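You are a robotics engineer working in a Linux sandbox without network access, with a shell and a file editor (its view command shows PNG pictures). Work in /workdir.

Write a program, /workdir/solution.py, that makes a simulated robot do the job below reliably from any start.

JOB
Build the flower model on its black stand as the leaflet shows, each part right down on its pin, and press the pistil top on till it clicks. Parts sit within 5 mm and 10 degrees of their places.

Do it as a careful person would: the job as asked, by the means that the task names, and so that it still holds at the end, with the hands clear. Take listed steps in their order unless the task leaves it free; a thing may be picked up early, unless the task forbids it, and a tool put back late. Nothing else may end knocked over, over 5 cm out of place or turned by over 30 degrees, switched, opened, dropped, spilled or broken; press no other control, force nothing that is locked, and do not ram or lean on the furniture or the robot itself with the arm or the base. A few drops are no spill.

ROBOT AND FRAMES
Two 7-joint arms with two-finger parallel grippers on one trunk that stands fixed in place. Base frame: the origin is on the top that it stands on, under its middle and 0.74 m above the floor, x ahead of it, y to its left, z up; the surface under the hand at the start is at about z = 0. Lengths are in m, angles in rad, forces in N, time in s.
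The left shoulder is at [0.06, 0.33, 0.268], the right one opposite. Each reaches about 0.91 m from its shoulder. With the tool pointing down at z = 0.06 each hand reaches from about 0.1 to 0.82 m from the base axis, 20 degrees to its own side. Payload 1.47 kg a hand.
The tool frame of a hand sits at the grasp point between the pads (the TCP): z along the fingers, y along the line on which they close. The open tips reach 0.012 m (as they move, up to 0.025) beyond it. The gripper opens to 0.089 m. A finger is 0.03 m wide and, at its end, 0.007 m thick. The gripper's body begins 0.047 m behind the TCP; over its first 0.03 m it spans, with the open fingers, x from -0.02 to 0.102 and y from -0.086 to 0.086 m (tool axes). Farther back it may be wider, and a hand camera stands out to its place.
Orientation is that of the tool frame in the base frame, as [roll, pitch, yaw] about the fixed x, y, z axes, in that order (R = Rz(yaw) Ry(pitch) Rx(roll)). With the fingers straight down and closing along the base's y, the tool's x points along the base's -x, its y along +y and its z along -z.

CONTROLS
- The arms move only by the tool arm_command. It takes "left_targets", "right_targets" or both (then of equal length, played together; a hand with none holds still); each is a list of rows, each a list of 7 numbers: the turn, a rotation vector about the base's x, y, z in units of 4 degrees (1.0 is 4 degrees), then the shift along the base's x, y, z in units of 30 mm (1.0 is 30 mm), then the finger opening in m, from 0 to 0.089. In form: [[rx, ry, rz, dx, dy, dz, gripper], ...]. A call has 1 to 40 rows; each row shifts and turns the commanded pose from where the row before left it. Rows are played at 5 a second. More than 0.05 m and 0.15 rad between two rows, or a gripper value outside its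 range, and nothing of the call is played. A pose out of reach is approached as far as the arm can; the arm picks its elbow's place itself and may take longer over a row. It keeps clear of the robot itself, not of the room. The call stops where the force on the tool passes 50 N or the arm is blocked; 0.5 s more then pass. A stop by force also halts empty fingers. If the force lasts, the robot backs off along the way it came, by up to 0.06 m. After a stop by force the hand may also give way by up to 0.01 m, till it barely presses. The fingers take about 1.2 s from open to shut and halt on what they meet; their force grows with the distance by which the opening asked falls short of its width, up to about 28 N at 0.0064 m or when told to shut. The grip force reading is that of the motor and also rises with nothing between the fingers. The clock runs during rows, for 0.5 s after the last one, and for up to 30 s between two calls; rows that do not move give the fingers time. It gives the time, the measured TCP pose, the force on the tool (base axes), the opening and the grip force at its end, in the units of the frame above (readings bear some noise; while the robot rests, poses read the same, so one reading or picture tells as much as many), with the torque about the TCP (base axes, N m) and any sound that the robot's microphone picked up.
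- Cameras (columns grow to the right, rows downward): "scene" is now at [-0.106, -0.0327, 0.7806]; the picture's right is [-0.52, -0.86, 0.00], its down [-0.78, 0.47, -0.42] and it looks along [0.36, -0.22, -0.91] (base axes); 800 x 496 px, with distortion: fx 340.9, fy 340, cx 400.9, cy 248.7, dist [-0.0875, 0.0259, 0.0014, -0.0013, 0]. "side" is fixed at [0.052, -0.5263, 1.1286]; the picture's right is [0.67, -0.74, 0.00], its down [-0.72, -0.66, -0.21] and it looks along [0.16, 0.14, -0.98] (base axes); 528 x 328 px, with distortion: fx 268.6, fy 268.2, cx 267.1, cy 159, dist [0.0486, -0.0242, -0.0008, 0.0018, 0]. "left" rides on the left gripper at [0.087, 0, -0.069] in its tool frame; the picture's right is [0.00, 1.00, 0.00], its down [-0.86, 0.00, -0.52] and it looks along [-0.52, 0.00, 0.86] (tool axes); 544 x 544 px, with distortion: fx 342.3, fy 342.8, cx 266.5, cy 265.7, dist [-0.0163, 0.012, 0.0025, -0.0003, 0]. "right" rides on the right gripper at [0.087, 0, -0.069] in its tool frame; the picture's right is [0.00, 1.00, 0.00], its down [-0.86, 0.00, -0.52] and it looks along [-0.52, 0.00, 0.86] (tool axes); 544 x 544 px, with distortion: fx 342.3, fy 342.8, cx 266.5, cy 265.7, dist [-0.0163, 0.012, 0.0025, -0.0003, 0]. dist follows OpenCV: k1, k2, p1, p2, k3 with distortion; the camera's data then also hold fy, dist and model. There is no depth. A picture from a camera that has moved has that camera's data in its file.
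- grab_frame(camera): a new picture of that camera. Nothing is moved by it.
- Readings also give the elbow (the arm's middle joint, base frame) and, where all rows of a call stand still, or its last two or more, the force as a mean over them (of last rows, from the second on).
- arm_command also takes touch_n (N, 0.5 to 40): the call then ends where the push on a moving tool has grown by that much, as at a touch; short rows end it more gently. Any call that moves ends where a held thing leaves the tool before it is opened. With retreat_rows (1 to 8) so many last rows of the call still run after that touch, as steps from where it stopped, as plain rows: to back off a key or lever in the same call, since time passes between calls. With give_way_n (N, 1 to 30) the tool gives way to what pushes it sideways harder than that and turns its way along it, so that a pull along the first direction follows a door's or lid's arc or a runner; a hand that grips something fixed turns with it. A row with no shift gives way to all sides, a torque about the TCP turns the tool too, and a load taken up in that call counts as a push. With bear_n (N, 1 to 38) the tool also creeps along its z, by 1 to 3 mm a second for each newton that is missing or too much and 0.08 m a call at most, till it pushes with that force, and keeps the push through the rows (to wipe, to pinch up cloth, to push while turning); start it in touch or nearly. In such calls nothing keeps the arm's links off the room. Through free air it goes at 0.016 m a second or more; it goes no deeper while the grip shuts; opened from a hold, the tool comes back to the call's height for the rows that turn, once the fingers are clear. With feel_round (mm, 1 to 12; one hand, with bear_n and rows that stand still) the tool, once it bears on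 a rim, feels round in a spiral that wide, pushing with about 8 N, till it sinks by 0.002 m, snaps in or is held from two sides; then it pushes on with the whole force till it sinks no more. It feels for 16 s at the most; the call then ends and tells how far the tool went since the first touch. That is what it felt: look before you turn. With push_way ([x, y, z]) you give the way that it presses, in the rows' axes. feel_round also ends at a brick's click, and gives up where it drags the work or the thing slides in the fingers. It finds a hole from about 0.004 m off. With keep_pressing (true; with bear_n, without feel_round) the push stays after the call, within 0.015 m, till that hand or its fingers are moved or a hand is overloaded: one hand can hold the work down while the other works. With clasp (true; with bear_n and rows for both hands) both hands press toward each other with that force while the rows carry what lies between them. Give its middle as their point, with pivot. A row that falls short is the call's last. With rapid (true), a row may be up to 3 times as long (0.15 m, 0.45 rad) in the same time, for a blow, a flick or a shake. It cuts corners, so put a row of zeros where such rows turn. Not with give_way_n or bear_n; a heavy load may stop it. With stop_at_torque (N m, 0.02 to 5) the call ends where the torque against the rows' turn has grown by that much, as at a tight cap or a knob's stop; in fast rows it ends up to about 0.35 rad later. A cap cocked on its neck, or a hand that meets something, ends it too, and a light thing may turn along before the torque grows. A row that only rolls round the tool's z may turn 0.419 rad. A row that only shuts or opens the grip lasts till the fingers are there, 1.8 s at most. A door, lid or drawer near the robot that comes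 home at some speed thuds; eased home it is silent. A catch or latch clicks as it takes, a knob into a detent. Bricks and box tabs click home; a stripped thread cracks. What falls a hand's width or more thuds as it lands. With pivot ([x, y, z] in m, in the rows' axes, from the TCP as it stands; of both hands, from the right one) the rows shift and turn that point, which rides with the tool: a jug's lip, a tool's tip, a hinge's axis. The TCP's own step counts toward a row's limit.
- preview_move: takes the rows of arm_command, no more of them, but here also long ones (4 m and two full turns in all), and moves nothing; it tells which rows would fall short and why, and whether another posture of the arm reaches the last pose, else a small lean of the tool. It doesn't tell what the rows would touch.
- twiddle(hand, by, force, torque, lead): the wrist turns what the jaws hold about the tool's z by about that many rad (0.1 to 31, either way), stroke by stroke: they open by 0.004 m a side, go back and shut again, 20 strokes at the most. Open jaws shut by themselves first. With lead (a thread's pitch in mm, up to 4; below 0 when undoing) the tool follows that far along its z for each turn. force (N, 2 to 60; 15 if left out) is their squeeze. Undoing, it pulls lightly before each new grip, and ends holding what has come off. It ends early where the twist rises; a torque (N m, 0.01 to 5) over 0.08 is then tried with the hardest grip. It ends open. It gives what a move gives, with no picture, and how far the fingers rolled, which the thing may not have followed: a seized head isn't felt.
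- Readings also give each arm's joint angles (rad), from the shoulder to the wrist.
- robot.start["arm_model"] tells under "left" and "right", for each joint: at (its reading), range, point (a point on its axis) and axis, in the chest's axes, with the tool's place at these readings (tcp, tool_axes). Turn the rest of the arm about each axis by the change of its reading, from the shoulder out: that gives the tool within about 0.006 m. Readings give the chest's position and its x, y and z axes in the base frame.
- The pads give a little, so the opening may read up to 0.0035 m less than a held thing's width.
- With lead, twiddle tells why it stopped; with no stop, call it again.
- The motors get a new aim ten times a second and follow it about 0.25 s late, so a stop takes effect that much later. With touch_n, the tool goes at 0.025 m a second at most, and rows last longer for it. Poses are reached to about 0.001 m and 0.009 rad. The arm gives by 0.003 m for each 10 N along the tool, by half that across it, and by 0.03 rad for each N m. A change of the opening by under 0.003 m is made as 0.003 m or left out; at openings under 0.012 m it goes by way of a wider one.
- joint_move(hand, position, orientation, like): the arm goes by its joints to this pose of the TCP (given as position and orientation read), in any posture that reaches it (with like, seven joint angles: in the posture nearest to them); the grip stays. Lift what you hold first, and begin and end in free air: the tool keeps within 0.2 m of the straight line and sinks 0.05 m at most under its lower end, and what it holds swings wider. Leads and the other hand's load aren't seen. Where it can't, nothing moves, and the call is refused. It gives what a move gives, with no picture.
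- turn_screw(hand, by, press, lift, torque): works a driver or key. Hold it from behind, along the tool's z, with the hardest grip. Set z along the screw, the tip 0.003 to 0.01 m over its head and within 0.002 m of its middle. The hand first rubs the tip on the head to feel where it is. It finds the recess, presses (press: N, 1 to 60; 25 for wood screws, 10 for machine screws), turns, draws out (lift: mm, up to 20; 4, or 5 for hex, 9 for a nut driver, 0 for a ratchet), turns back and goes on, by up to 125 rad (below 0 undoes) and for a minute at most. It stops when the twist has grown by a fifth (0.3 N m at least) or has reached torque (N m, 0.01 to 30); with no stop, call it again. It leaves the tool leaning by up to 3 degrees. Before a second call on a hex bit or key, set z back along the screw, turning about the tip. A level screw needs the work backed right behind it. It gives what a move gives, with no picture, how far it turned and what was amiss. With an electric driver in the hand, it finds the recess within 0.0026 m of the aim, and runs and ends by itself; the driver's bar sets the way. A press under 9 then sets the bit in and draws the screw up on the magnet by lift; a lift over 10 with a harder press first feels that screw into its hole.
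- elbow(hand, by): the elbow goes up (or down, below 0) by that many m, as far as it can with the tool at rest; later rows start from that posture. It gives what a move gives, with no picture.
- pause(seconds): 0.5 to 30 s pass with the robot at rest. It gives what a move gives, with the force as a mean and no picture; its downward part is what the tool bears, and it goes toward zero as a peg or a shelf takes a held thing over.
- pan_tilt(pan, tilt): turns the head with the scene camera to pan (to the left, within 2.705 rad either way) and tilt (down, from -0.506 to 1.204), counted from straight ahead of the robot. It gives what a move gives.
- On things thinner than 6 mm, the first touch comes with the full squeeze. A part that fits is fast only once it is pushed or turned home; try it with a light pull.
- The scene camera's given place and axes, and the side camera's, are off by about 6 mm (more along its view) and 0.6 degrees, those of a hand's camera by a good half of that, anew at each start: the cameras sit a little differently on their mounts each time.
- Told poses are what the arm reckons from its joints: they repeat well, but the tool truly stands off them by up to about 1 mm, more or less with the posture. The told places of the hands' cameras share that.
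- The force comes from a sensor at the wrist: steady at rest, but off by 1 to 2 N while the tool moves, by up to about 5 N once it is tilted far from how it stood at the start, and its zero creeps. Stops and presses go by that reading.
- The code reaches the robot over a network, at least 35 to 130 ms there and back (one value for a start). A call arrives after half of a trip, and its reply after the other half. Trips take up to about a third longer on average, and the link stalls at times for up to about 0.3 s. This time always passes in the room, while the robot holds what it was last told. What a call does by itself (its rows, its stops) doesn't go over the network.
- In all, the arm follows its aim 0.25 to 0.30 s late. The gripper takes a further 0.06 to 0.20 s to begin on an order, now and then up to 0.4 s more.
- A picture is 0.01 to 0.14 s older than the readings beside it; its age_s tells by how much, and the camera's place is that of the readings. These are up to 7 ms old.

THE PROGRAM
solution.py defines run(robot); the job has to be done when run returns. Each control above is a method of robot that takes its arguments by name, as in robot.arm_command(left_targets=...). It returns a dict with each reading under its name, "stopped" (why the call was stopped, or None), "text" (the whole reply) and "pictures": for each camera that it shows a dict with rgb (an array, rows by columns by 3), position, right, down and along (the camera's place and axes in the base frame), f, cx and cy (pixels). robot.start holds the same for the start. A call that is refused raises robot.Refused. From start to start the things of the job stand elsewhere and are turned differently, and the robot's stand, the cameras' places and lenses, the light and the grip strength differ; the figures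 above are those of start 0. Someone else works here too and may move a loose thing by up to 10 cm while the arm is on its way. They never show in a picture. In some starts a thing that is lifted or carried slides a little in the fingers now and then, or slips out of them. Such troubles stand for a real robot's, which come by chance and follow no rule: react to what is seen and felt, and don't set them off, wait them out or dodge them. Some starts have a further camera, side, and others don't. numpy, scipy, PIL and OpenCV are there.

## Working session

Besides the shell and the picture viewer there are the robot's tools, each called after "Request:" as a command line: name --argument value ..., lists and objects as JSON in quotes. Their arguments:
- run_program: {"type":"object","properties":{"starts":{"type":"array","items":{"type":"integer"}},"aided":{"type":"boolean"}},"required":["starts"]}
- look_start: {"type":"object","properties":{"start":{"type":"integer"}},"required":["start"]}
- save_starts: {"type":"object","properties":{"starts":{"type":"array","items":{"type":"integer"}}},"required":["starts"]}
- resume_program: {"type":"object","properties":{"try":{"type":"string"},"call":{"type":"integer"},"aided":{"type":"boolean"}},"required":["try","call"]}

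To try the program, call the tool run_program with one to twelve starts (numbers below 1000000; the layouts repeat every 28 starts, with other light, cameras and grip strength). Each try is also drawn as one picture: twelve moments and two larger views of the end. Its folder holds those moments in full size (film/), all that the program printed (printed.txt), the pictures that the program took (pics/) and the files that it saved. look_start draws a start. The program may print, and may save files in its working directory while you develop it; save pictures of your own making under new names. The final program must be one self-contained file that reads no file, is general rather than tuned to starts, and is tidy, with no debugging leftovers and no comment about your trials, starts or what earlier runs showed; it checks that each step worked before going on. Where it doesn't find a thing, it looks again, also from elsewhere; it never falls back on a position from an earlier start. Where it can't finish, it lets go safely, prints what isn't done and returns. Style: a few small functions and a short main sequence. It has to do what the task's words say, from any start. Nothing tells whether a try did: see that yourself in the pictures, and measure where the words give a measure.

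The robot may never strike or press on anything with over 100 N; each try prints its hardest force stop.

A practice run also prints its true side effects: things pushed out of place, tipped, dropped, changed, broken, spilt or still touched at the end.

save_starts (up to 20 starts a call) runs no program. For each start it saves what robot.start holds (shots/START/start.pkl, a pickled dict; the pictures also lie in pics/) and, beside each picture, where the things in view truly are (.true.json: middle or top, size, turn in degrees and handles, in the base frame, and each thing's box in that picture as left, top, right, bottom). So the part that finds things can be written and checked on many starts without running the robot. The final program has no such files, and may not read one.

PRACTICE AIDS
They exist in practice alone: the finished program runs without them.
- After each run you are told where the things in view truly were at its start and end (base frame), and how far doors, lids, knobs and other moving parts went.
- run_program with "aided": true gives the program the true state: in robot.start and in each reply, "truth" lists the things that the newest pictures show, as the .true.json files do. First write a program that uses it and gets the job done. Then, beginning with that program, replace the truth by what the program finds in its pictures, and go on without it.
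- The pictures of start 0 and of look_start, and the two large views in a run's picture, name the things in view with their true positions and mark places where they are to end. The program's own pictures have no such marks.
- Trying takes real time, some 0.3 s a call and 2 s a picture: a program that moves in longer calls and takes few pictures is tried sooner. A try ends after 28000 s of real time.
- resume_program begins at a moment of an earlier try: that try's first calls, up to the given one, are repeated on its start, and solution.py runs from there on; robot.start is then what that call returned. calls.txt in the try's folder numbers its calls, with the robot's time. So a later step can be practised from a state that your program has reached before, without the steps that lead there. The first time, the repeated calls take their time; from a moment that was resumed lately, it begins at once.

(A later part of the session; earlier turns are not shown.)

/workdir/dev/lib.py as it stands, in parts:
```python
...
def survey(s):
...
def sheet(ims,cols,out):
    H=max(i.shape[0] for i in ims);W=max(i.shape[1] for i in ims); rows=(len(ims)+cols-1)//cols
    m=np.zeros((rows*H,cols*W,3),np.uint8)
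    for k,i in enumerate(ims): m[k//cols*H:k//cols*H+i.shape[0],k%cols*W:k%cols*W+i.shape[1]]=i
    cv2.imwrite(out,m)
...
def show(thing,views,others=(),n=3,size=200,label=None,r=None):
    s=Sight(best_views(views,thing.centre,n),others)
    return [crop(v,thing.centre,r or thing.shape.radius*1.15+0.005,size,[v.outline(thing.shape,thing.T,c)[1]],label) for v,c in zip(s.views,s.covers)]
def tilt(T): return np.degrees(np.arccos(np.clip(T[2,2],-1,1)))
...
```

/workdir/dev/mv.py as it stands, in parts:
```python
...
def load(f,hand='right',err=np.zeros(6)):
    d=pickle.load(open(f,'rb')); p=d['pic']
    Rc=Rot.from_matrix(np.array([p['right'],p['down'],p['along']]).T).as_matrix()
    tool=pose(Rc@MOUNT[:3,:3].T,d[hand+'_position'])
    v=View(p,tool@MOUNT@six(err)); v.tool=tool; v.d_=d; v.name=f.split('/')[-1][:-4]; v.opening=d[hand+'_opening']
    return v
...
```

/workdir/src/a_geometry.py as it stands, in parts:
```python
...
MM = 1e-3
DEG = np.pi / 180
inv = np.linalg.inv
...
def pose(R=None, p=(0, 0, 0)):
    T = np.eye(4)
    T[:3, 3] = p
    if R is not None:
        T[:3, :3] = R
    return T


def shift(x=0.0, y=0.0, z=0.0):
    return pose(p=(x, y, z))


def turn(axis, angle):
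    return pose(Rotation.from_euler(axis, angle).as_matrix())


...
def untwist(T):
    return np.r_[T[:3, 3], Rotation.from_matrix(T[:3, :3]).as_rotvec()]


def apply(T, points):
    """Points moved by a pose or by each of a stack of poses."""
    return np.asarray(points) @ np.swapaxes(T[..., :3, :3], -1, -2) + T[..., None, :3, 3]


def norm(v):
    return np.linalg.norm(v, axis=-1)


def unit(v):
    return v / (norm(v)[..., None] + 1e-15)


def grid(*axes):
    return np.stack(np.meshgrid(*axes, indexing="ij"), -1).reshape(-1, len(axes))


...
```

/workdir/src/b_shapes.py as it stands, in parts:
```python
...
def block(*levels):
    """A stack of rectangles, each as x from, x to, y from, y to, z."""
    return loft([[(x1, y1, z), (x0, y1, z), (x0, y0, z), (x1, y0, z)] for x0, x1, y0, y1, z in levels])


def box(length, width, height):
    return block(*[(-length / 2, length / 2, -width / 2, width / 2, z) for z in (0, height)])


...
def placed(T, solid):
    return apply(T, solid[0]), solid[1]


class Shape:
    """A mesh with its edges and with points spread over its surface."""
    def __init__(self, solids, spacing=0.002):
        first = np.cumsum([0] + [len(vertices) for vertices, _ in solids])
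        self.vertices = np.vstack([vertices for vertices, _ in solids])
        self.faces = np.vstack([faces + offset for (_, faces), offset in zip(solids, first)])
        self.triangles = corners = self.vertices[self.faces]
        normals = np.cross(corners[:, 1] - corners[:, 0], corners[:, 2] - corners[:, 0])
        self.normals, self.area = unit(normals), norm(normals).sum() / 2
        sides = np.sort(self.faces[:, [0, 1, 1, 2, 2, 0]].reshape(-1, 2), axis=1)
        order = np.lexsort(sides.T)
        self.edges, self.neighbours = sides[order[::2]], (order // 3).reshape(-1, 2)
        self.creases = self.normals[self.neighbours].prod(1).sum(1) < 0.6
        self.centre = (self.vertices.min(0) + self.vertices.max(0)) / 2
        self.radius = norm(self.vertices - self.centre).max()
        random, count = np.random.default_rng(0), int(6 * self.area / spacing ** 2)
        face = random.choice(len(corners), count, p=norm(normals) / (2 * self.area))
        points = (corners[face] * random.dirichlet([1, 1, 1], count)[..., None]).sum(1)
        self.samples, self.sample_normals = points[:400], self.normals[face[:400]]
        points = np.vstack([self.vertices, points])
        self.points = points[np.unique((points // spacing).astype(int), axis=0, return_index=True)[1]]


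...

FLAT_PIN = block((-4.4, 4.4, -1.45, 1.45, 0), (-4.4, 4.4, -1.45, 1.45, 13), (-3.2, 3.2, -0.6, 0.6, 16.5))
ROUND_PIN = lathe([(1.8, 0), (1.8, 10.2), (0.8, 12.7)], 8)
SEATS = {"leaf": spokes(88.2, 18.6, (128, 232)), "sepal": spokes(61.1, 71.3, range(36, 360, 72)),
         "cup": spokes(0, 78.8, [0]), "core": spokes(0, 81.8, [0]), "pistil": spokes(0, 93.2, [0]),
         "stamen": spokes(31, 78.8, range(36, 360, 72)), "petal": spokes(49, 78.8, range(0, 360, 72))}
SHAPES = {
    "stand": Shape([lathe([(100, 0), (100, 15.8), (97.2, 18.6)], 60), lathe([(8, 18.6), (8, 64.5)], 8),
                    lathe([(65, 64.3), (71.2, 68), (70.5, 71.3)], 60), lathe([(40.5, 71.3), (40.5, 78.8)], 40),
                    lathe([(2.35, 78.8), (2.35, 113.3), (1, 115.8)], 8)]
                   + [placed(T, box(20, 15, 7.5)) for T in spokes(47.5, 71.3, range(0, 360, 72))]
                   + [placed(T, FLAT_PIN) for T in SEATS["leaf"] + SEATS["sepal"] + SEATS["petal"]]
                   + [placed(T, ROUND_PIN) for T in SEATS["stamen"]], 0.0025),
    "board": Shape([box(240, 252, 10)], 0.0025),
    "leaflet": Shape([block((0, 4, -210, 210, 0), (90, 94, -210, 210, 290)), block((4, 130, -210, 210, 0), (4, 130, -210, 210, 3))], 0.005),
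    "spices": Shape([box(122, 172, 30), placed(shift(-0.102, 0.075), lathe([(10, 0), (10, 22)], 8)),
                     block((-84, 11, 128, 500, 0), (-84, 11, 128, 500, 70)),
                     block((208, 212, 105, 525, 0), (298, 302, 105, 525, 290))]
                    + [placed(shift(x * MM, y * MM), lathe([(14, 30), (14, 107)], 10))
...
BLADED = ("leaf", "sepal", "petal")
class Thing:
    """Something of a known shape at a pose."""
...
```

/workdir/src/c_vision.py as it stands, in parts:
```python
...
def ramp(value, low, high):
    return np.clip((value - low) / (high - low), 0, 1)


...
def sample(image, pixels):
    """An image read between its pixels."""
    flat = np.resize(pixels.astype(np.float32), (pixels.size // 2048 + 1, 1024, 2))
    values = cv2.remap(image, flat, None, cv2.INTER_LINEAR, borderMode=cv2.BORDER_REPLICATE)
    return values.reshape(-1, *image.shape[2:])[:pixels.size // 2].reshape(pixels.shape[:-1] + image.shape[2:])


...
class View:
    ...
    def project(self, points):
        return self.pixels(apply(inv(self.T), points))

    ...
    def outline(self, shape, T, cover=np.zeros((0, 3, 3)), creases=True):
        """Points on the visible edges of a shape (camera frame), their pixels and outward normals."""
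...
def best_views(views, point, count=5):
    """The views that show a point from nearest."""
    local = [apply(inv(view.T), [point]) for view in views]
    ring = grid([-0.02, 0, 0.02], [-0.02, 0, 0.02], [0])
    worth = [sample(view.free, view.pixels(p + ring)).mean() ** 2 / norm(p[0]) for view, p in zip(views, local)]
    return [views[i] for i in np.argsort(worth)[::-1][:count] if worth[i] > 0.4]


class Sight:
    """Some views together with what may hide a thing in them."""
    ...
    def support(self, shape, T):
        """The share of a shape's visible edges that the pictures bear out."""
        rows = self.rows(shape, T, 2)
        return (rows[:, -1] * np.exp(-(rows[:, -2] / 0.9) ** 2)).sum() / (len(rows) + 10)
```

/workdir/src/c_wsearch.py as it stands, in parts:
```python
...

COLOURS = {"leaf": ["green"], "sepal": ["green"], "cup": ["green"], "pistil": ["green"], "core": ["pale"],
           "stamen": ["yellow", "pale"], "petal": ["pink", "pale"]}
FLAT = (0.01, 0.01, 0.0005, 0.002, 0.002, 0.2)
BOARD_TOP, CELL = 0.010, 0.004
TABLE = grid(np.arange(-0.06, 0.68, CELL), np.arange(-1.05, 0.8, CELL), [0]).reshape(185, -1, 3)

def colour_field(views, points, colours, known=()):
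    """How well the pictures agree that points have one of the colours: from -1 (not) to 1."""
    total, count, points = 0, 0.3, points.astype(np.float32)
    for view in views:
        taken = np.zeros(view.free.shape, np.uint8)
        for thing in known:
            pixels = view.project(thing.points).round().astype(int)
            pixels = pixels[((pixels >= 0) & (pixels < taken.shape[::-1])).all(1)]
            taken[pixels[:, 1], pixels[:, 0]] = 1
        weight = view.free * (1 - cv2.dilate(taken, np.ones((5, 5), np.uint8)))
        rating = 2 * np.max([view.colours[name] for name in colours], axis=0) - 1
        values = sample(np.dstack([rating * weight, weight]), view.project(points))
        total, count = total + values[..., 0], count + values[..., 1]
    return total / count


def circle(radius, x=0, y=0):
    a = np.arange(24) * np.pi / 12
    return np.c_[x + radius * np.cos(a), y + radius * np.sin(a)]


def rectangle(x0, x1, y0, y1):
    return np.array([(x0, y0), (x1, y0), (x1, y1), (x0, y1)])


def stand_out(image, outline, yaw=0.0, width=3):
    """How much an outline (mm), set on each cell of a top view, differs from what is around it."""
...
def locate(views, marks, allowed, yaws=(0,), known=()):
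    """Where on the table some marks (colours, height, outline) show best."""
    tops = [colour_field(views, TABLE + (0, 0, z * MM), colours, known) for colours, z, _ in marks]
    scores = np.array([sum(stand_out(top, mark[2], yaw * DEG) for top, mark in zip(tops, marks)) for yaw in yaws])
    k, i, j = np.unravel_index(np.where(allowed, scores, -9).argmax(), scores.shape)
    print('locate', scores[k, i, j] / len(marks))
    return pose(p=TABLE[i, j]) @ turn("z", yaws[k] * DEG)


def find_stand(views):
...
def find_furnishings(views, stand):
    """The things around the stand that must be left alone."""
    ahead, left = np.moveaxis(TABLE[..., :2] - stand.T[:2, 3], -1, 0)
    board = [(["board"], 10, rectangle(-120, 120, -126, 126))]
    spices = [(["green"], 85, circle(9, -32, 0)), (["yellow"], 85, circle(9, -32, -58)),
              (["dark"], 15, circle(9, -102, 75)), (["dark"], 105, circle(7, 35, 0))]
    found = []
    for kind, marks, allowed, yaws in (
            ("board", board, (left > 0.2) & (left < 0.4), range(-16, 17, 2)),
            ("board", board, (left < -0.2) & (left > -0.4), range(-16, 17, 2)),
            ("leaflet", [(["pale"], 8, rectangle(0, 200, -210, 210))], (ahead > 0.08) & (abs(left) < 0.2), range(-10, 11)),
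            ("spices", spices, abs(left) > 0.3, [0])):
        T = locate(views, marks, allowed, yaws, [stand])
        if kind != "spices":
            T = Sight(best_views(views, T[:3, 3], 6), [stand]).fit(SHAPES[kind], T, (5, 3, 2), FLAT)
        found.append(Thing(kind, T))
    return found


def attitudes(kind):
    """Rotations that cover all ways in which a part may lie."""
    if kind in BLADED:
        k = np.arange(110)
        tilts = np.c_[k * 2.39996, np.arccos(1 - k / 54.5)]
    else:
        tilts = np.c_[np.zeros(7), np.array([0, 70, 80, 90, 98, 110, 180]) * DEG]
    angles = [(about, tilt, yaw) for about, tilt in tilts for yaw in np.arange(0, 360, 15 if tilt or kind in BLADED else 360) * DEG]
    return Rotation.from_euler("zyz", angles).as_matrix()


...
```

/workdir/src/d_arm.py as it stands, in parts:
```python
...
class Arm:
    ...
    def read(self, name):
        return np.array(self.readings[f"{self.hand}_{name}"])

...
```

View /workdir/my/a.png

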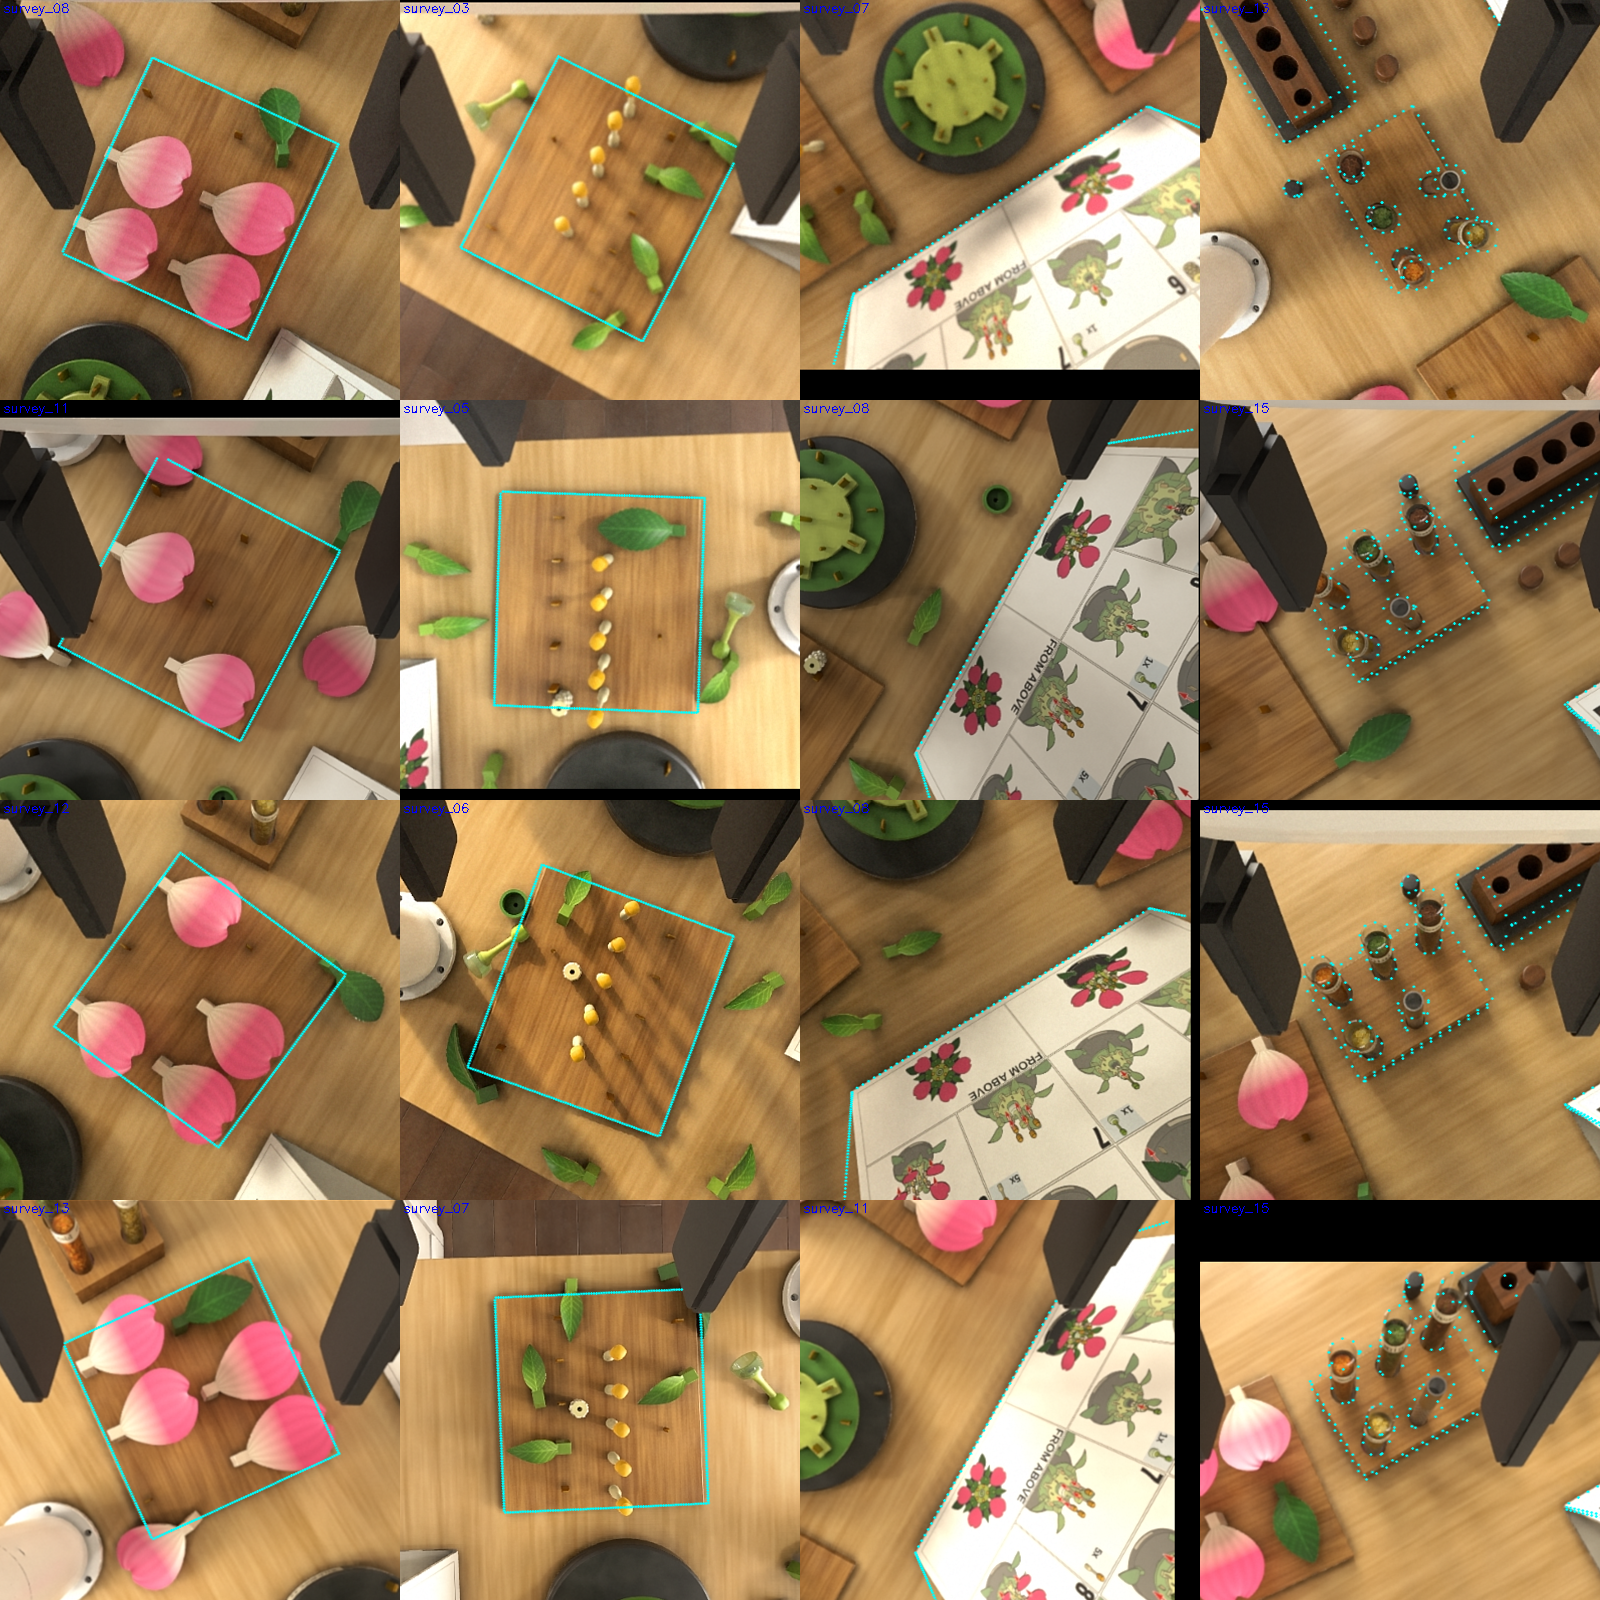

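View /workdir/my/b.png

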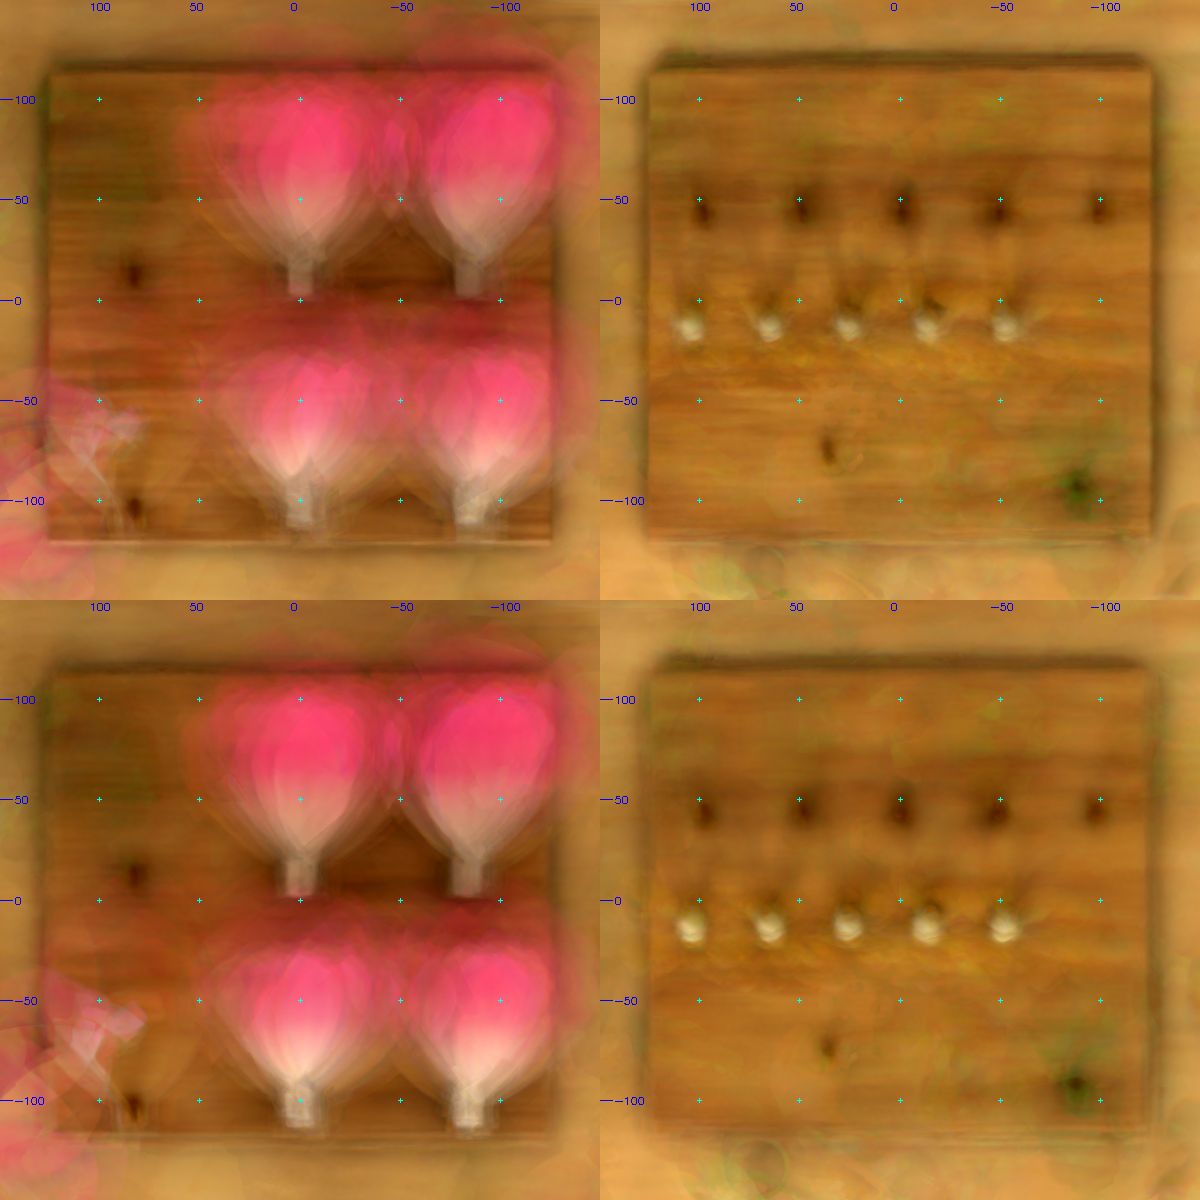

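```bash
cd /workdir; python - <<'E'
s=open('src/b_shapes.py').read()
s=s.replace('''    "board": Shape([box(240, 252, 10)], 0.0025),
''','''    "left board": board([(x, y) for x in (-100, 15.5) for y in (-83.5, 0, 83.5)], []),
    "right board": board([(47, y) for y in (-98.5, -49, 0, 49, 98.5)] + [(-90, -89)],
                         [(-10, y) for y in (-52, -13, 26, 65, 104)] + [(-71.5, 36)]),
''')
s=s.replace('''FLAT_PIN = block(''','''def board(flat_pins, round_pins):
    return Shape([box(236, 251, 10)] + [placed(shift(x * MM, y * MM, BOARD_TOP), pin) for pin, spots in
                                        ((FLAT_PIN, flat_pins), (ROUND_PIN, round_pins)) for x, y in spots], 0.0025)


BOARD_TOP = 0.010
FLAT_PIN = block(''')
open('src/b_shapes.py','w').write(s)
s=open('src/c_wsearch.py').read()
s=s.replace("BOARD_TOP, CELL = 0.010, 0.004","CELL = 0.004")
s=s.replace("rectangle(-120, 120, -126, 126)","rectangle(-119, 119, -126, 126)").replace('("board", board, (left >','("left board", board, (left >').replace('("board", board, (left <','("right board", board, (left <')
s=s.replace("    print('locate', scores[k, i, j] / len(marks))\n","")
a=s.index('COLOURS = {'); b=s.index('FLAT = ')
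s=s[:a]+'''COLOURS = {"petal": "pink", "stamen": "yellow", "leaf": "green", "sepal": "green", "pistil": "green",
           "cup": "green", "core": "pale"}
USUAL_TILT = {"petal": 42, "stamen": 5, "leaf": 85, "sepal": 90, "pistil": 112, "cup": 25, "core": 100}
'''+s[b:]
a=s.index('def attitudes')
s=s[:a]+'''def pale_samples(kind):
    """Which of a part's surface samples are cream and not of its main colour."""
    x, _, z = SHAPES[kind].samples.T
    return {"petal": x < 0.042, "stamen": z < 0.044}.get(kind, x > 1)


def attitudes(kind):
    """Rotations that cover all ways in which a part may lie."""
    if kind in BLADED:
        tilts = [(k * 2.39996, np.arccos(1 - k / 54.5)) for k in range(110)]
    else:
        tilts = [(0, tilt * DEG) for tilt in (0, 70, 80, 90, 98, 110, 180)]
    angles = [(*tilt, yaw * DEG) for tilt in tilts for yaw in range(0, 360, 15 if kind in BLADED or tilt[1] else 360)]
    return Rotation.from_euler("zyz", angles).as_matrix()


def likelihood(kind, R):
    return np.where(R[..., 2, 2] > np.cos(USUAL_TILT[kind] * DEG), 1, 0.8)


def guesses(kind, views, spot, known, count):
    """The resting poses near a spot that cover most of a part's colours in the pictures."""
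    shape, pale, step, random = SHAPES[kind], pale_samples(kind), 0.0025, np.random.default_rng(0)
    anchor = shape.samples[~pale].mean(0)
    reach = norm(shape.vertices - anchor).max() + 0.022
    cells = grid(*np.array([np.arange(-reach, reach, step)] * 2) + spot[:2, None], np.arange(0, 0.1, step))
    size = np.r_[np.full(2, len(np.arange(-reach, reach, step))), 40]
    strides = np.array([size[1] * size[2], size[2], 1])
    field = np.concatenate([colour_field(views, cells, [colour], known) for colour in [COLOURS[kind], "pale"][:1 + pale.any()]])
    looks = unit(np.array([view.T[:3, 3] for view in views]) - spot)

    def rate(R, places, samples, offsets=np.zeros((1, 3))):
        across = np.swapaxes(R, 1, 2)
        points = (shape.samples[:samples] - anchor) @ across + places[:, None] - cells[0]
        shown = np.maximum(shape.sample_normals[:samples] @ across @ looks.T, 0).mean(-1).astype(np.float32)
        index = np.clip((points / step).round().astype(int), 0, size - 1) @ strides + len(cells) * pale[:samples]
        return np.array([(field.take(index + jump, mode="clip") * shown).mean(1)
                         for jump in (offsets / step).round().astype(int) @ strides]) * likelihood(kind, R)

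    def resting(R):
        return -((shape.vertices - anchor) @ R[:, 2].T).min(0)

    R = attitudes(kind)
    places = np.c_[np.tile(spot[:2], (len(R), 1)), resting(R)]
    offsets = grid(np.arange(-3, 4) * 0.005, np.arange(-3, 4) * 0.005, [0, BOARD_TOP])
    scores = rate(R, places, 80, offsets)
    places, scores = places + offsets[scores.argmax(0)], scores.max(0)
    marks = ((shape.samples[:20] * (1 if kind in BLADED else (0, 0, 1))) - anchor) @ np.swapaxes(R, 1, 2) + places[:, None]
    found, least = [], max(0, 0.5 * scores.max())
    while len(found) < count and scores.max() > least:
        i = scores.argmax()
        scores[norm(marks - marks[i]).mean(1) < 0.2 * shape.radius] = -1
        best, place = R[i], places[i]
        for scale in (1, 0.7, 0.4):
            steps = random.normal(0, scale, (100, 6)) * (np.arange(100) > 0)[:, None]
            turns, moved = Rotation.from_rotvec(0.1 * steps[:, 3:]).as_matrix() @ best, place + 0.002 * steps[:, :3]
            moved[:, 2] = np.clip(moved[:, 2], resting(turns), resting(turns) + BOARD_TOP)
            k = rate(turns, moved, 250)[0].argmax()
            best, place = turns[k], moved[k]
        found.append(pose(best, place) @ pose(p=-anchor))
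    return found


def rating(thing, sight):
    """How well a part's edges and colours agree with the pictures, from 0 to 1."""
    inside, outside = [0.0], [0.0]
    for view, cover in zip(sight.views, sight.covers):
        _, pixels, normals = view.outline(thing.shape, thing.T, cover, creases=False)
        colour = view.colours[COLOURS[thing.kind]] + pale_samples(thing.kind).any() * view.colours["pale"]
        inside += list(sample(colour, pixels - 1.5 * normals))
        outside += list(sample(colour, pixels + 4 * normals))
    contrast = np.mean(inside) - np.mean(outside)
    return sight.support(thing.shape, thing.T) * (0.5 * ramp(contrast, 0, 0.15) + 0.5 * ramp(contrast, 0, 0.7))


def find_part(kind, views, spot, known, count=7):
    """The best fit of a part that lies near a spot, and its rating."""
    near = [thing for thing in known if norm(thing.centre - spot) < thing.shape.radius + 0.12]
    sight = Sight(best_views(views, spot), near)
    best = None, 0
    for T in guesses(kind, sight.views, spot, [thing for thing in near if "board" not in thing.kind], count):
        thing = Thing(kind, sight.fit(SHAPES[kind], T))
        lowest = thing.points[:, 2].min()
        worth = rating(thing, sight) * likelihood(kind, thing.T) * ramp(lowest, -0.008, -0.002) * ramp(lowest, 0.03, 0.013)
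        best = max(best, (thing, worth), key=lambda pair: pair[1])
    return best


def find_parts(views, known, wanted):
    """Finds as many as it can of the wanted parts (a list of kinds), the clearest first."""
    found, wanted = [], list(wanted)
    for colour, heights, radius in (("pink", range(20, 62, 7), 27), ("yellow", (8, 18, 60, 66), 7),
                                    ("green", range(8, 45, 5), 14), ("pale", (14, 22, 32), 10)):
        kinds = [kind for kind in COLOURS if COLOURS[kind] == colour and kind in wanted]
        if not kinds:
            continue
        solid = [thing for thing in known + found if "board" not in thing.kind]
        tops = [colour_field(views, TABLE + (0, 0, z * MM), [colour], solid) for z in heights]
        lure = np.max([stand_out(top, circle(radius), width=1 + radius // 5) for top in tops], axis=0).ravel()
        if radius > 10:
            lure = cv2.GaussianBlur(ramp(np.max(tops, axis=0), -0.2, 0.5), (0, 0), radius / 8).ravel() * 1.5
        spots, offers = TABLE.reshape(-1, 3) + (0, 0, 0.02), []
        while lure.max() > 0.3 and len(offers) < 2 * len(wanted) + 4:
            spot, lv = spots[lure.argmax()], lure.max()
            lure[norm(spots - spot) < 0.018] = 0
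            sure = [thing for thing, worth in offers if worth > 0.33]
            t = time.time()
            res = [find_part(kind, views, spot, known + found + sure) for kind in kinds]
            thing, worth = max(res, key=lambda pair: pair[1])
            if VERBOSE: print(colour, spot[:2], round(lv, 2), np.array([r[1] for r in res]), round(time.time() - t, 1))
            offers.append((thing, worth))
            if worth > 0.33:
                lure[cKDTree(thing.points[:, :2]).query(spots[:, :2], distance_upper_bound=0.01)[0] < 1] = 0
        for thing, worth in sorted(offers, key=lambda pair: -pair[1]):
            if worth > 0.2 and thing.kind in wanted and not any(overlap(thing, other) for other in found):
                thing.worth = worth
                found.append(thing)
                wanted.remove(thing.kind)
    return found


def overlap(one, other):
    return (cKDTree(other.points).query(one.points, distance_upper_bound=0.004)[0] < 1).mean() > 0.25
'''
open('src/c_wsearch.py','w').write(s)
E
echo "VERBOSE=0" >> dev/lib.py
cat > dev/t4.py <<'E'
from lib import *
for s in range(14):
    views,cams=survey(s); t=time.time()
    st=find_stand(views); F=find_furnishings(views,st)
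    pickle.dump([(f.kind,f.T) for f in [st]+F],open(f'my/furn{s}.pkl','wb'))
    f=F[2]; T=Sight(best_views(views,f.T[:3,3]+(0.03,0,0.1),6)).fit(f.shape,f.T,(8,6,5,3,2),(.01,.01,.001,.002,.2,.1)); print(np.degrees(untwist(inv(f.T)@T)[4]).round(1),end=' ')
E
python dev/t4.py
cat > dev/t6.py <<'E'
from lib import *
import lib; lib.VERBOSE=int(os.environ.get('V',0))
ims=[]
for s in map(int,sys.argv[2:]):
    views,cams=survey(s); t=time.time()
    known=[Thing(*x) for x in pickle.load(open(f'my/furn{s}.pkl','rb'))]
    found=find_parts(views,known,[k for k,v in SEATS.items() for _ in v])
    print(s,len(found),round(time.time()-t,1),' '.join(f'{t.kind[:3]}{t.worth:.2f}/{tilt(t.T):.0f}' for t in found))
    pickle.dump([(t.kind,t.T) for t in found],open(f'my/parts{s}.pkl','wb'))
    for t in found: ims+=show(t,views,known+[o for o in found if o is not t],n=1,size=130,label=f'{s} {t.kind[:4]} {t.worth:.2f} {tilt(t.T):.0f}')
sheet(ims,14,sys.argv[1])
E
V=1 python dev/t6.py my/a.png 1
```

```text
4.6 12.4 6.7 3.0 12.8 8.6 14.1 4.5 -0.1 14.5 10.0 4.9 4.9 17.0 pink [0.42 0.12] 1.46 [0.7] 0.6
pink [0.42 0.05] 1.44 [0.72] 0.8
pink [0.3  0.12] 1.43 [0.71] 0.7
pink [0.24 0.27] 1.42 [0.73] 0.7
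pink [0.3  0.04] 1.42 [0.69] 0.9
pink [0.44 0.08] 1.03 [0] 0.3
pink [ 0.63 -0.31] 0.85 [0.09] 0.3
pink [ 0.64 -0.29] 0.8 [0.06] 0.3
pink [ 0.64 -0.32] 0.72 [0.07] 0.3
pink [ 0.64 -0.27] 0.72 [0.05] 0.5
pink [ 0.65 -0.3 ] 0.67 [0.08] 0.3
pink [ 0.62 -0.29] 0.66 [0.11] 0.4
pink [ 0.62 -0.32] 0.66 [0.07] 0.4
pink [ 0.66 -0.28] 0.64 [0.21] 0.3
pink [0.26 0.31] 0.62 [0] 0.3
pink [ 0.61 -0.31] 0.6 [0.15] 0.4
pink [ 0.63 -0.25] 0.59 [0] 0.4
pink [0.32 0.09] 0.58 [0] 0.3
pink [ 0.63 -0.34] 0.58 [0.12] 0.4
pink [0.45 0.1 ] 0.57 [0] 0.2
pink [ 0.54 -0.24] 0.57 [0.2] 0.4
pink [ 0.62 -0.27] 0.57 [0.01] 0.4
pink [ 0.65 -0.25] 0.56 [0.08] 0.4
pink [ 0.56 -0.25] 0.54 [0] 0.4
pink [ 0.66 -0.32] 0.53 [0.09] 0.3
pink [ 0.53 -0.23] 0.51 [0.53] 0.4
pink [ 0.68 -0.27] 0.5 [0] 0.2
pink [ 0.58 -0.26] 0.5 [0] 0.5
pink [ 0.68 -0.29] 0.49 [0.13] 0.3
pink [ 0.55 -0.27] 0.49 [0.13] 0.5
pink [ 0.64 -0.23] 0.48 [0] 0.4
pink [ 0.61 -0.25] 0.48 [0] 0.3
pink [ 0.57 -0.27] 0.48 [0] 0.4
pink [ 0.55 -0.29] 0.48 [0.01] 0.5
pink [ 0.6  -0.33] 0.47 [0.2] 0.4
pink [ 0.6  -0.29] 0.46 [0.02] 0.4
pink [ 0.61 -0.34] 0.46 [0.2] 0.4
pink [ 0.59 -0.24] 0.46 [0] 0.4
pink [ 0.62 -0.23] 0.45 [0] 0.4
pink [ 0.57 -0.29] 0.45 [0.02] 0.5
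pink [ 0.53 -0.28] 0.45 [0.49] 0.4
pink [ 0.42 -0.01] 0.45 [0] 0.3
pink [ 0.59 -0.31] 0.45 [0.05] 0.4
pink [ 0.57 -0.08] 0.45 [0] 0.4
yellow [ 0.32 -0.46] 1.25 [0.41] 0.1
yellow [ 0.32 -0.5 ] 1.21 [0.42] 0.1
yellow [ 0.32 -0.38] 1.2 [0.5] 0.2
yellow [ 0.32 -0.42] 1.17 [0.48] 0.2
yellow [ 0.32 -0.34] 1.14 [0.53] 0.2
yellow [0.23 0.04] 0.7 [0] 0.1
yellow [0.35 0.04] 0.67 [0] 0.2
yellow [0.2  0.48] 0.66 [0] 0.1
yellow [0.35 0.13] 0.65 [0] 0.1
yellow [0.23 0.13] 0.65 [0] 0.1
yellow [0.28 0.21] 0.63 [0] 0.1
yellow [0.29 0.06] 0.51 [0] 0.1
yellow [0.3  0.09] 0.49 [0] 0.1
yellow [0.36 0.33] 0.47 [0] 0.1
yellow [0.27 0.04] 0.47 [0] 0.1
yellow [0.36 0.49] 0.45 [0] 0.1
yellow [0.24 0.33] 0.45 [0.18] 0.2
yellow [0.26 0.24] 0.44 [0.05] 0.4
yellow [0.38 0.13] 0.43 [0] 0.1
yellow [0.43 0.12] 0.43 [0] 0.1
yellow [0.26 0.48] 0.42 [0] 0.1
yellow [0.3  0.54] 0.42 [0] 0.2
yellow [0.43 0.7 ] 0.41 [0] 0.0
yellow [0.24 0.25] 0.41 [0.05] 0.2
yellow [0.4  0.08] 0.4 [0] 0.2
yellow [0.35 0.35] 0.4 [0] 0.1
yellow [0.42 0.04] 0.4 [0] 0.2
yellow [0.27 0.33] 0.4 [0.25] 0.3
yellow [ 0.35 -0.03] 0.4 [0] 0.2
yellow [0.22 0.54] 0.4 [0.01] 0.3
yellow [0.42 0.09] 0.4 [0] 0.1
yellow [0.52 0.04] 0.4 [0.15] 0.3
yellow [ 0.52 -0.36] 0.38 [0.25] 0.3
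yellow [0.43 0.06] 0.38 [0] 0.1Traceback (most recent call last):
  File "/workdir/dev/t6.py", line 7, in <module>
    found=find_parts(views,known,[k for k,v in SEATS.items() for _ in v])
  File "/workdir/src/c_wsearch.py", line 194, in find_parts
    res = [find_part(kind, views, spot, known + found + sure) for kind in kinds]
           ~~~~~~~~~^^^^^^^^^^^^^^^^^^^^^^^^^^^^^^^^^^^^^^^^^
  File "/workdir/src/c_wsearch.py", line 167, in find_part
    for T in guesses(kind, sight.views, spot, [thing for thing in near if "board" not in thing.kind], count):
             ~~~~~~~^^^^^^^^^^^^^^^^^^^^^^^^^^^^^^^^^^^^^^^^^^^^^^^^^^^^^^^^^^^^^^^^^^^^^^^^^^^^^^^^^^^^^^^^
  File "/workdir/src/c_wsearch.py", line 115, in guesses
    field = np.concatenate([colour_field(views, cells, [colour], known) for colour in [COLOURS[kind], "pale"][:1 + pale.any()]])
ValueError: zero-dimensional arrays cannot be concatenated
```

```bash
cd /workdir; cat > dev/t7b.py <<'E'
from lib import *
for s in (1,4,6,9,13):
    views,cams=survey(s); F=pickle.load(open(f'my/furn{s}.pkl','rb')); T0=F[3][1]
    S=Sight(best_views(views,T0[:3,3]+(0.03,0,0.05),7)); best=[]
    for lean in range(14,48,3):
      for W in (200,205,210):
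        sh=Shape([block((0,1,-W,W,0),(0,1,-W,W,300))],0.05)
        T=S.fit(sh,T0@turn('y',lean*DEG),(5,3,2),(.01,.01,.003,.002,.03,.1)); best.append((round(S.support(sh,T),3),W,round(tilt(T),1),(T[:3,3]-T0[:3,3])/MM))
    print(s,sorted(best,key=lambda b:-b[0])[:2])
    # scene camera: top corners
    d=pickle.load(open(f'shots/{s}/start.pkl','rb')); p=d['pictures']['scene']
    if s==13:
        b=max(best,key=lambda b:b[0]); T=pose(p=b[3]*MM)@T0@turn('y',b[2]*DEG); im=p['rgb'][...,::-1].copy()
        Rc=np.array([p['right'],p['down'],p['along']]); K=np.array([[p['f'],0,p['cx']],[0,p['fy'],p['cy']],[0,0,1]])
        for h in (0,.1,.2,.25,.3,.35):
            X=(apply(T,[(0,y*b[1]*MM,h) for y in (-1,1)])-p['position'])@Rc.T
            for q in cv2.projectPoints(X,np.zeros(3),np.zeros(3),K,np.array(p['dist']))[0][:,0]: cv2.circle(im,tuple(q.astype(int)),2,(255,0,0),-1)
        cv2.imwrite('my/a.png',cv2.resize(im[:260,250:650],None,fx=2,fy=2))
E
python dev/t7b.py
```

```text
1 [(np.float64(0.878), 205, np.float64(30.3), array([-5.15,  0.86, 20.17])), (np.float64(0.877), 205, np.float64(30.2), array([-5.11,  0.86, 20.04]))]
4 [(np.float64(0.752), 210, np.float64(30.3), array([-1.47,  0.67,  6.39])), (np.float64(0.751), 210, np.float64(30.0), array([-1.37,  0.55,  5.78]))]
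6 [(np.float64(0.862), 210, np.float64(29.8), array([-1.04,  0.82,  3.74])), (np.float64(0.861), 210, np.float64(29.7), array([-1.05,  0.82,  3.79]))]
9 [(np.float64(0.716), 210, np.float64(30.6), array([-2.04,  0.17,  9.13])), (np.float64(0.716), 210, np.float64(34.8), array([-3.13,  1.1 , 14.1 ]))]
13 [(np.float64(0.954), 210, np.float64(30.0), array([-1.28, -1.04,  6.35])), (np.float64(0.954), 210, np.float64(30.0), array([-1.29, -1.04,  6.41]))]
```

View /workdir/my/a.png

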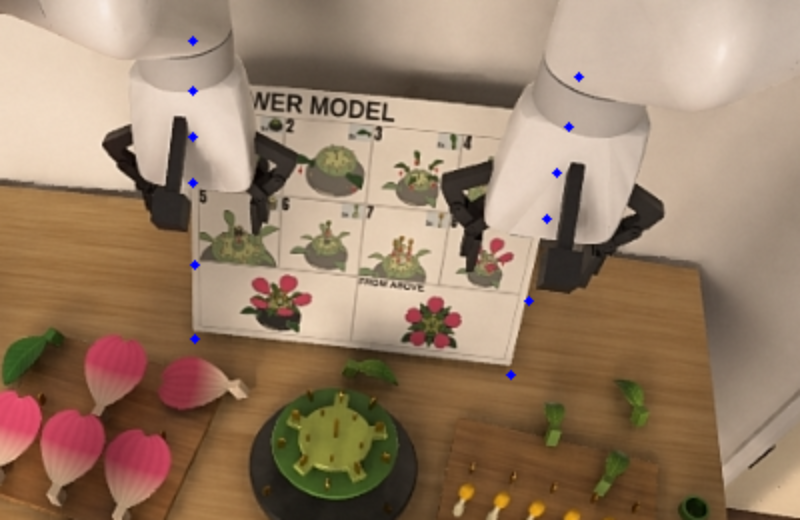

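```bash
cd /workdir; python - <<'E'
s=open('src/b_shapes.py').read()
a=s.index('    "leaflet": Shape('); b=s.index('    "spices"')
s=s[:a]+'    "leaflet": Shape([LEAFLET], 0.005),\n'+s[b:]
s=s.replace("block((208, 212, 105, 525, 0), (298, 302, 105, 525, 290))]","placed(shift(0.208, 0.315), LEAFLET)]")
s=s.replace("FLAT_PIN = block(","LEAFLET = block((0, 150, -210, 210, 0), (0, 150, -210, 210, 6), (149, 150, -210, 210, 264))\nFLAT_PIN = block(")
open('src/b_shapes.py','w').write(s)
s=open('src/c_wsearch.py').read()
a=s.index("def colour_field"); b=s.index("def circle")
s=s[:a]+'''def colour_field(views, points, colours, known=()):
    """How well the pictures agree that points have one of the colours: from -1 (not) to 1."""
    total, count, points = np.zeros(points.shape[:-1]), 0.5, points.astype(np.float32)
    for view in views:
        rating = (2 * np.max([view.colours[name] for name in colours], axis=0) - 1) * view.free
        for thing in known:
            for solid in thing.shape.solids if "board" not in thing.kind else ():
                corners = apply(inv(view.T) @ thing.T, solid[0])
                if corners[:, 2].min() > 0.02:
                    outline = cv2.convexHull(view.pixels(corners).round().astype(np.int32))
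                    cv2.fillConvexPoly(rating, outline, 0)
                    cv2.polylines(rating, [outline], True, 0, 2)
        values = sample(np.dstack([rating, view.free]), view.project(points))
        total, count = total + values[..., 0], count + values[..., 1]
    return (total / count).astype(np.float32)


'''+s[b:]
s=s.replace('''[thing for thing in near if "board" not in thing.kind]''','near')
a=s.index("def find_parts"); b=s.index("def overlap")
s=s[:a]+'''def find_parts(views, known, wanted):
    """Finds as many as it can of the wanted parts (a list of kinds), the likeliest spots first."""
    found, spots = [], TABLE.reshape(-1, 3) + (0, 0, 0.02)
    for colour, heights, radius in (("pink", range(20, 62, 7), 27), ("yellow", (8, 18, 60, 66), 7),
                                    ("green", range(8, 45, 5), 14), ("pale", (14, 22, 32), 10)):
        kinds, offers = [kind for kind in wanted if COLOURS[kind] == colour], []
        if not kinds:
            continue
        tops = [colour_field(views, TABLE + (0, 0, z * MM), [colour], known + found) for z in heights]
        if radius > 10:
            lure = 1.5 * cv2.GaussianBlur(ramp(np.max(tops, axis=0), 0, 0.6), (0, 0), radius / 10).ravel()
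        else:
            lure = np.max([np.minimum(stand_out(top, circle(radius), width=1 + radius // 5), 1.5 * top + 0.7)
                           for top in tops], axis=0).ravel()
        for _ in range(len(kinds) + 10):
            sure = [thing for thing in offers if thing.worth > 0.35]
            if lure.max() < 0.3 or all([thing.kind for thing in sure].count(k) >= kinds.count(k) for k in kinds):
                break
            spot, lv = spots[lure.argmax()], lure.max()
            lure[norm(spots - spot) < 0.018] = 0
            t = time.time()
            res = [find_part(kind, views, spot, known + found + sure) for kind in sorted(set(kinds))]
            thing, worth = max(res, key=lambda pair: pair[1])
            if VERBOSE: print(colour, spot[:2], round(lv, 2), np.array([r[1] for r in res]), round(time.time() - t, 1))
            if worth > 0.2:
                thing.worth = worth
                offers.append(thing)
            if worth > 0.35:
                lure[cKDTree(thing.points[:, :2]).query(spots[:, :2], distance_upper_bound=0.01)[0] < 1] = 0
        for thing in sorted(offers, key=lambda thing: -thing.worth):
            if thing.kind in kinds and not any(overlap(thing, other) for other in found):
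                found.append(thing)
                kinds.remove(thing.kind)
    return found


'''+s[b:]
open('src/c_wsearch.py','w').write(s)
s=open('src/b_shapes.py').read()
s=s.replace("        first = np.cumsum([0]","        self.solids, first = solids, np.cumsum([0]")
open('src/b_shapes.py','w').write(s)
E
sed -i '/f=F\[2\]/d' dev/t4.py; python dev/t4.py; V=1 python dev/t6.py my/a.png 1
```

```text
pink [0.42 0.12] 1.49 [0.7] 0.7
pink [0.42 0.05] 1.48 [0.72] 0.9
pink [0.3  0.13] 1.48 [0.71] 0.8
pink [0.3  0.04] 1.47 [0.69] 0.9
pink [0.23 0.27] 1.47 [0.73] 0.7
yellow [ 0.32 -0.46] 1.21 [0.41] 0.1
yellow [ 0.32 -0.5 ] 1.17 [0.42] 0.2
yellow [ 0.32 -0.38] 1.16 [0.5] 0.1
yellow [ 0.32 -0.42] 1.13 [0.48] 0.2
yellow [ 0.32 -0.34] 1.09 [0.53] 0.2
pale [0.2  0.48] 0.67 [0.04] 0.1
pale [ 0.54 -0.65] 0.63 [0.05] 0.1
pale [0.28 0.21] 0.59 [0] 0.0
pale [0.11 0.35] 0.56 [0.1] 0.3
pale [0.   0.05] 0.54 [0.14] 0.2
pale [-0.02  0.32] 0.53 [0.07] 0.2
pale [ 0.53 -1.04] 0.53 [0.19] 0.1
pale [ 0.32 -0.34] 0.52 [0] 0.0
pale [ 0.11 -0.31] 0.52 [0.07] 0.3
pale [0.1  0.37] 0.52 [0.] 0.2
pale [ 0.11 -0.35] 0.51 [0.04] 0.3
1 10 9.8 pet0.73/39 pet0.72/3 pet0.71/3 pet0.70/3 pet0.69/2 sta0.53/1 sta0.50/1 sta0.48/1 sta0.42/1 sta0.41/1
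```

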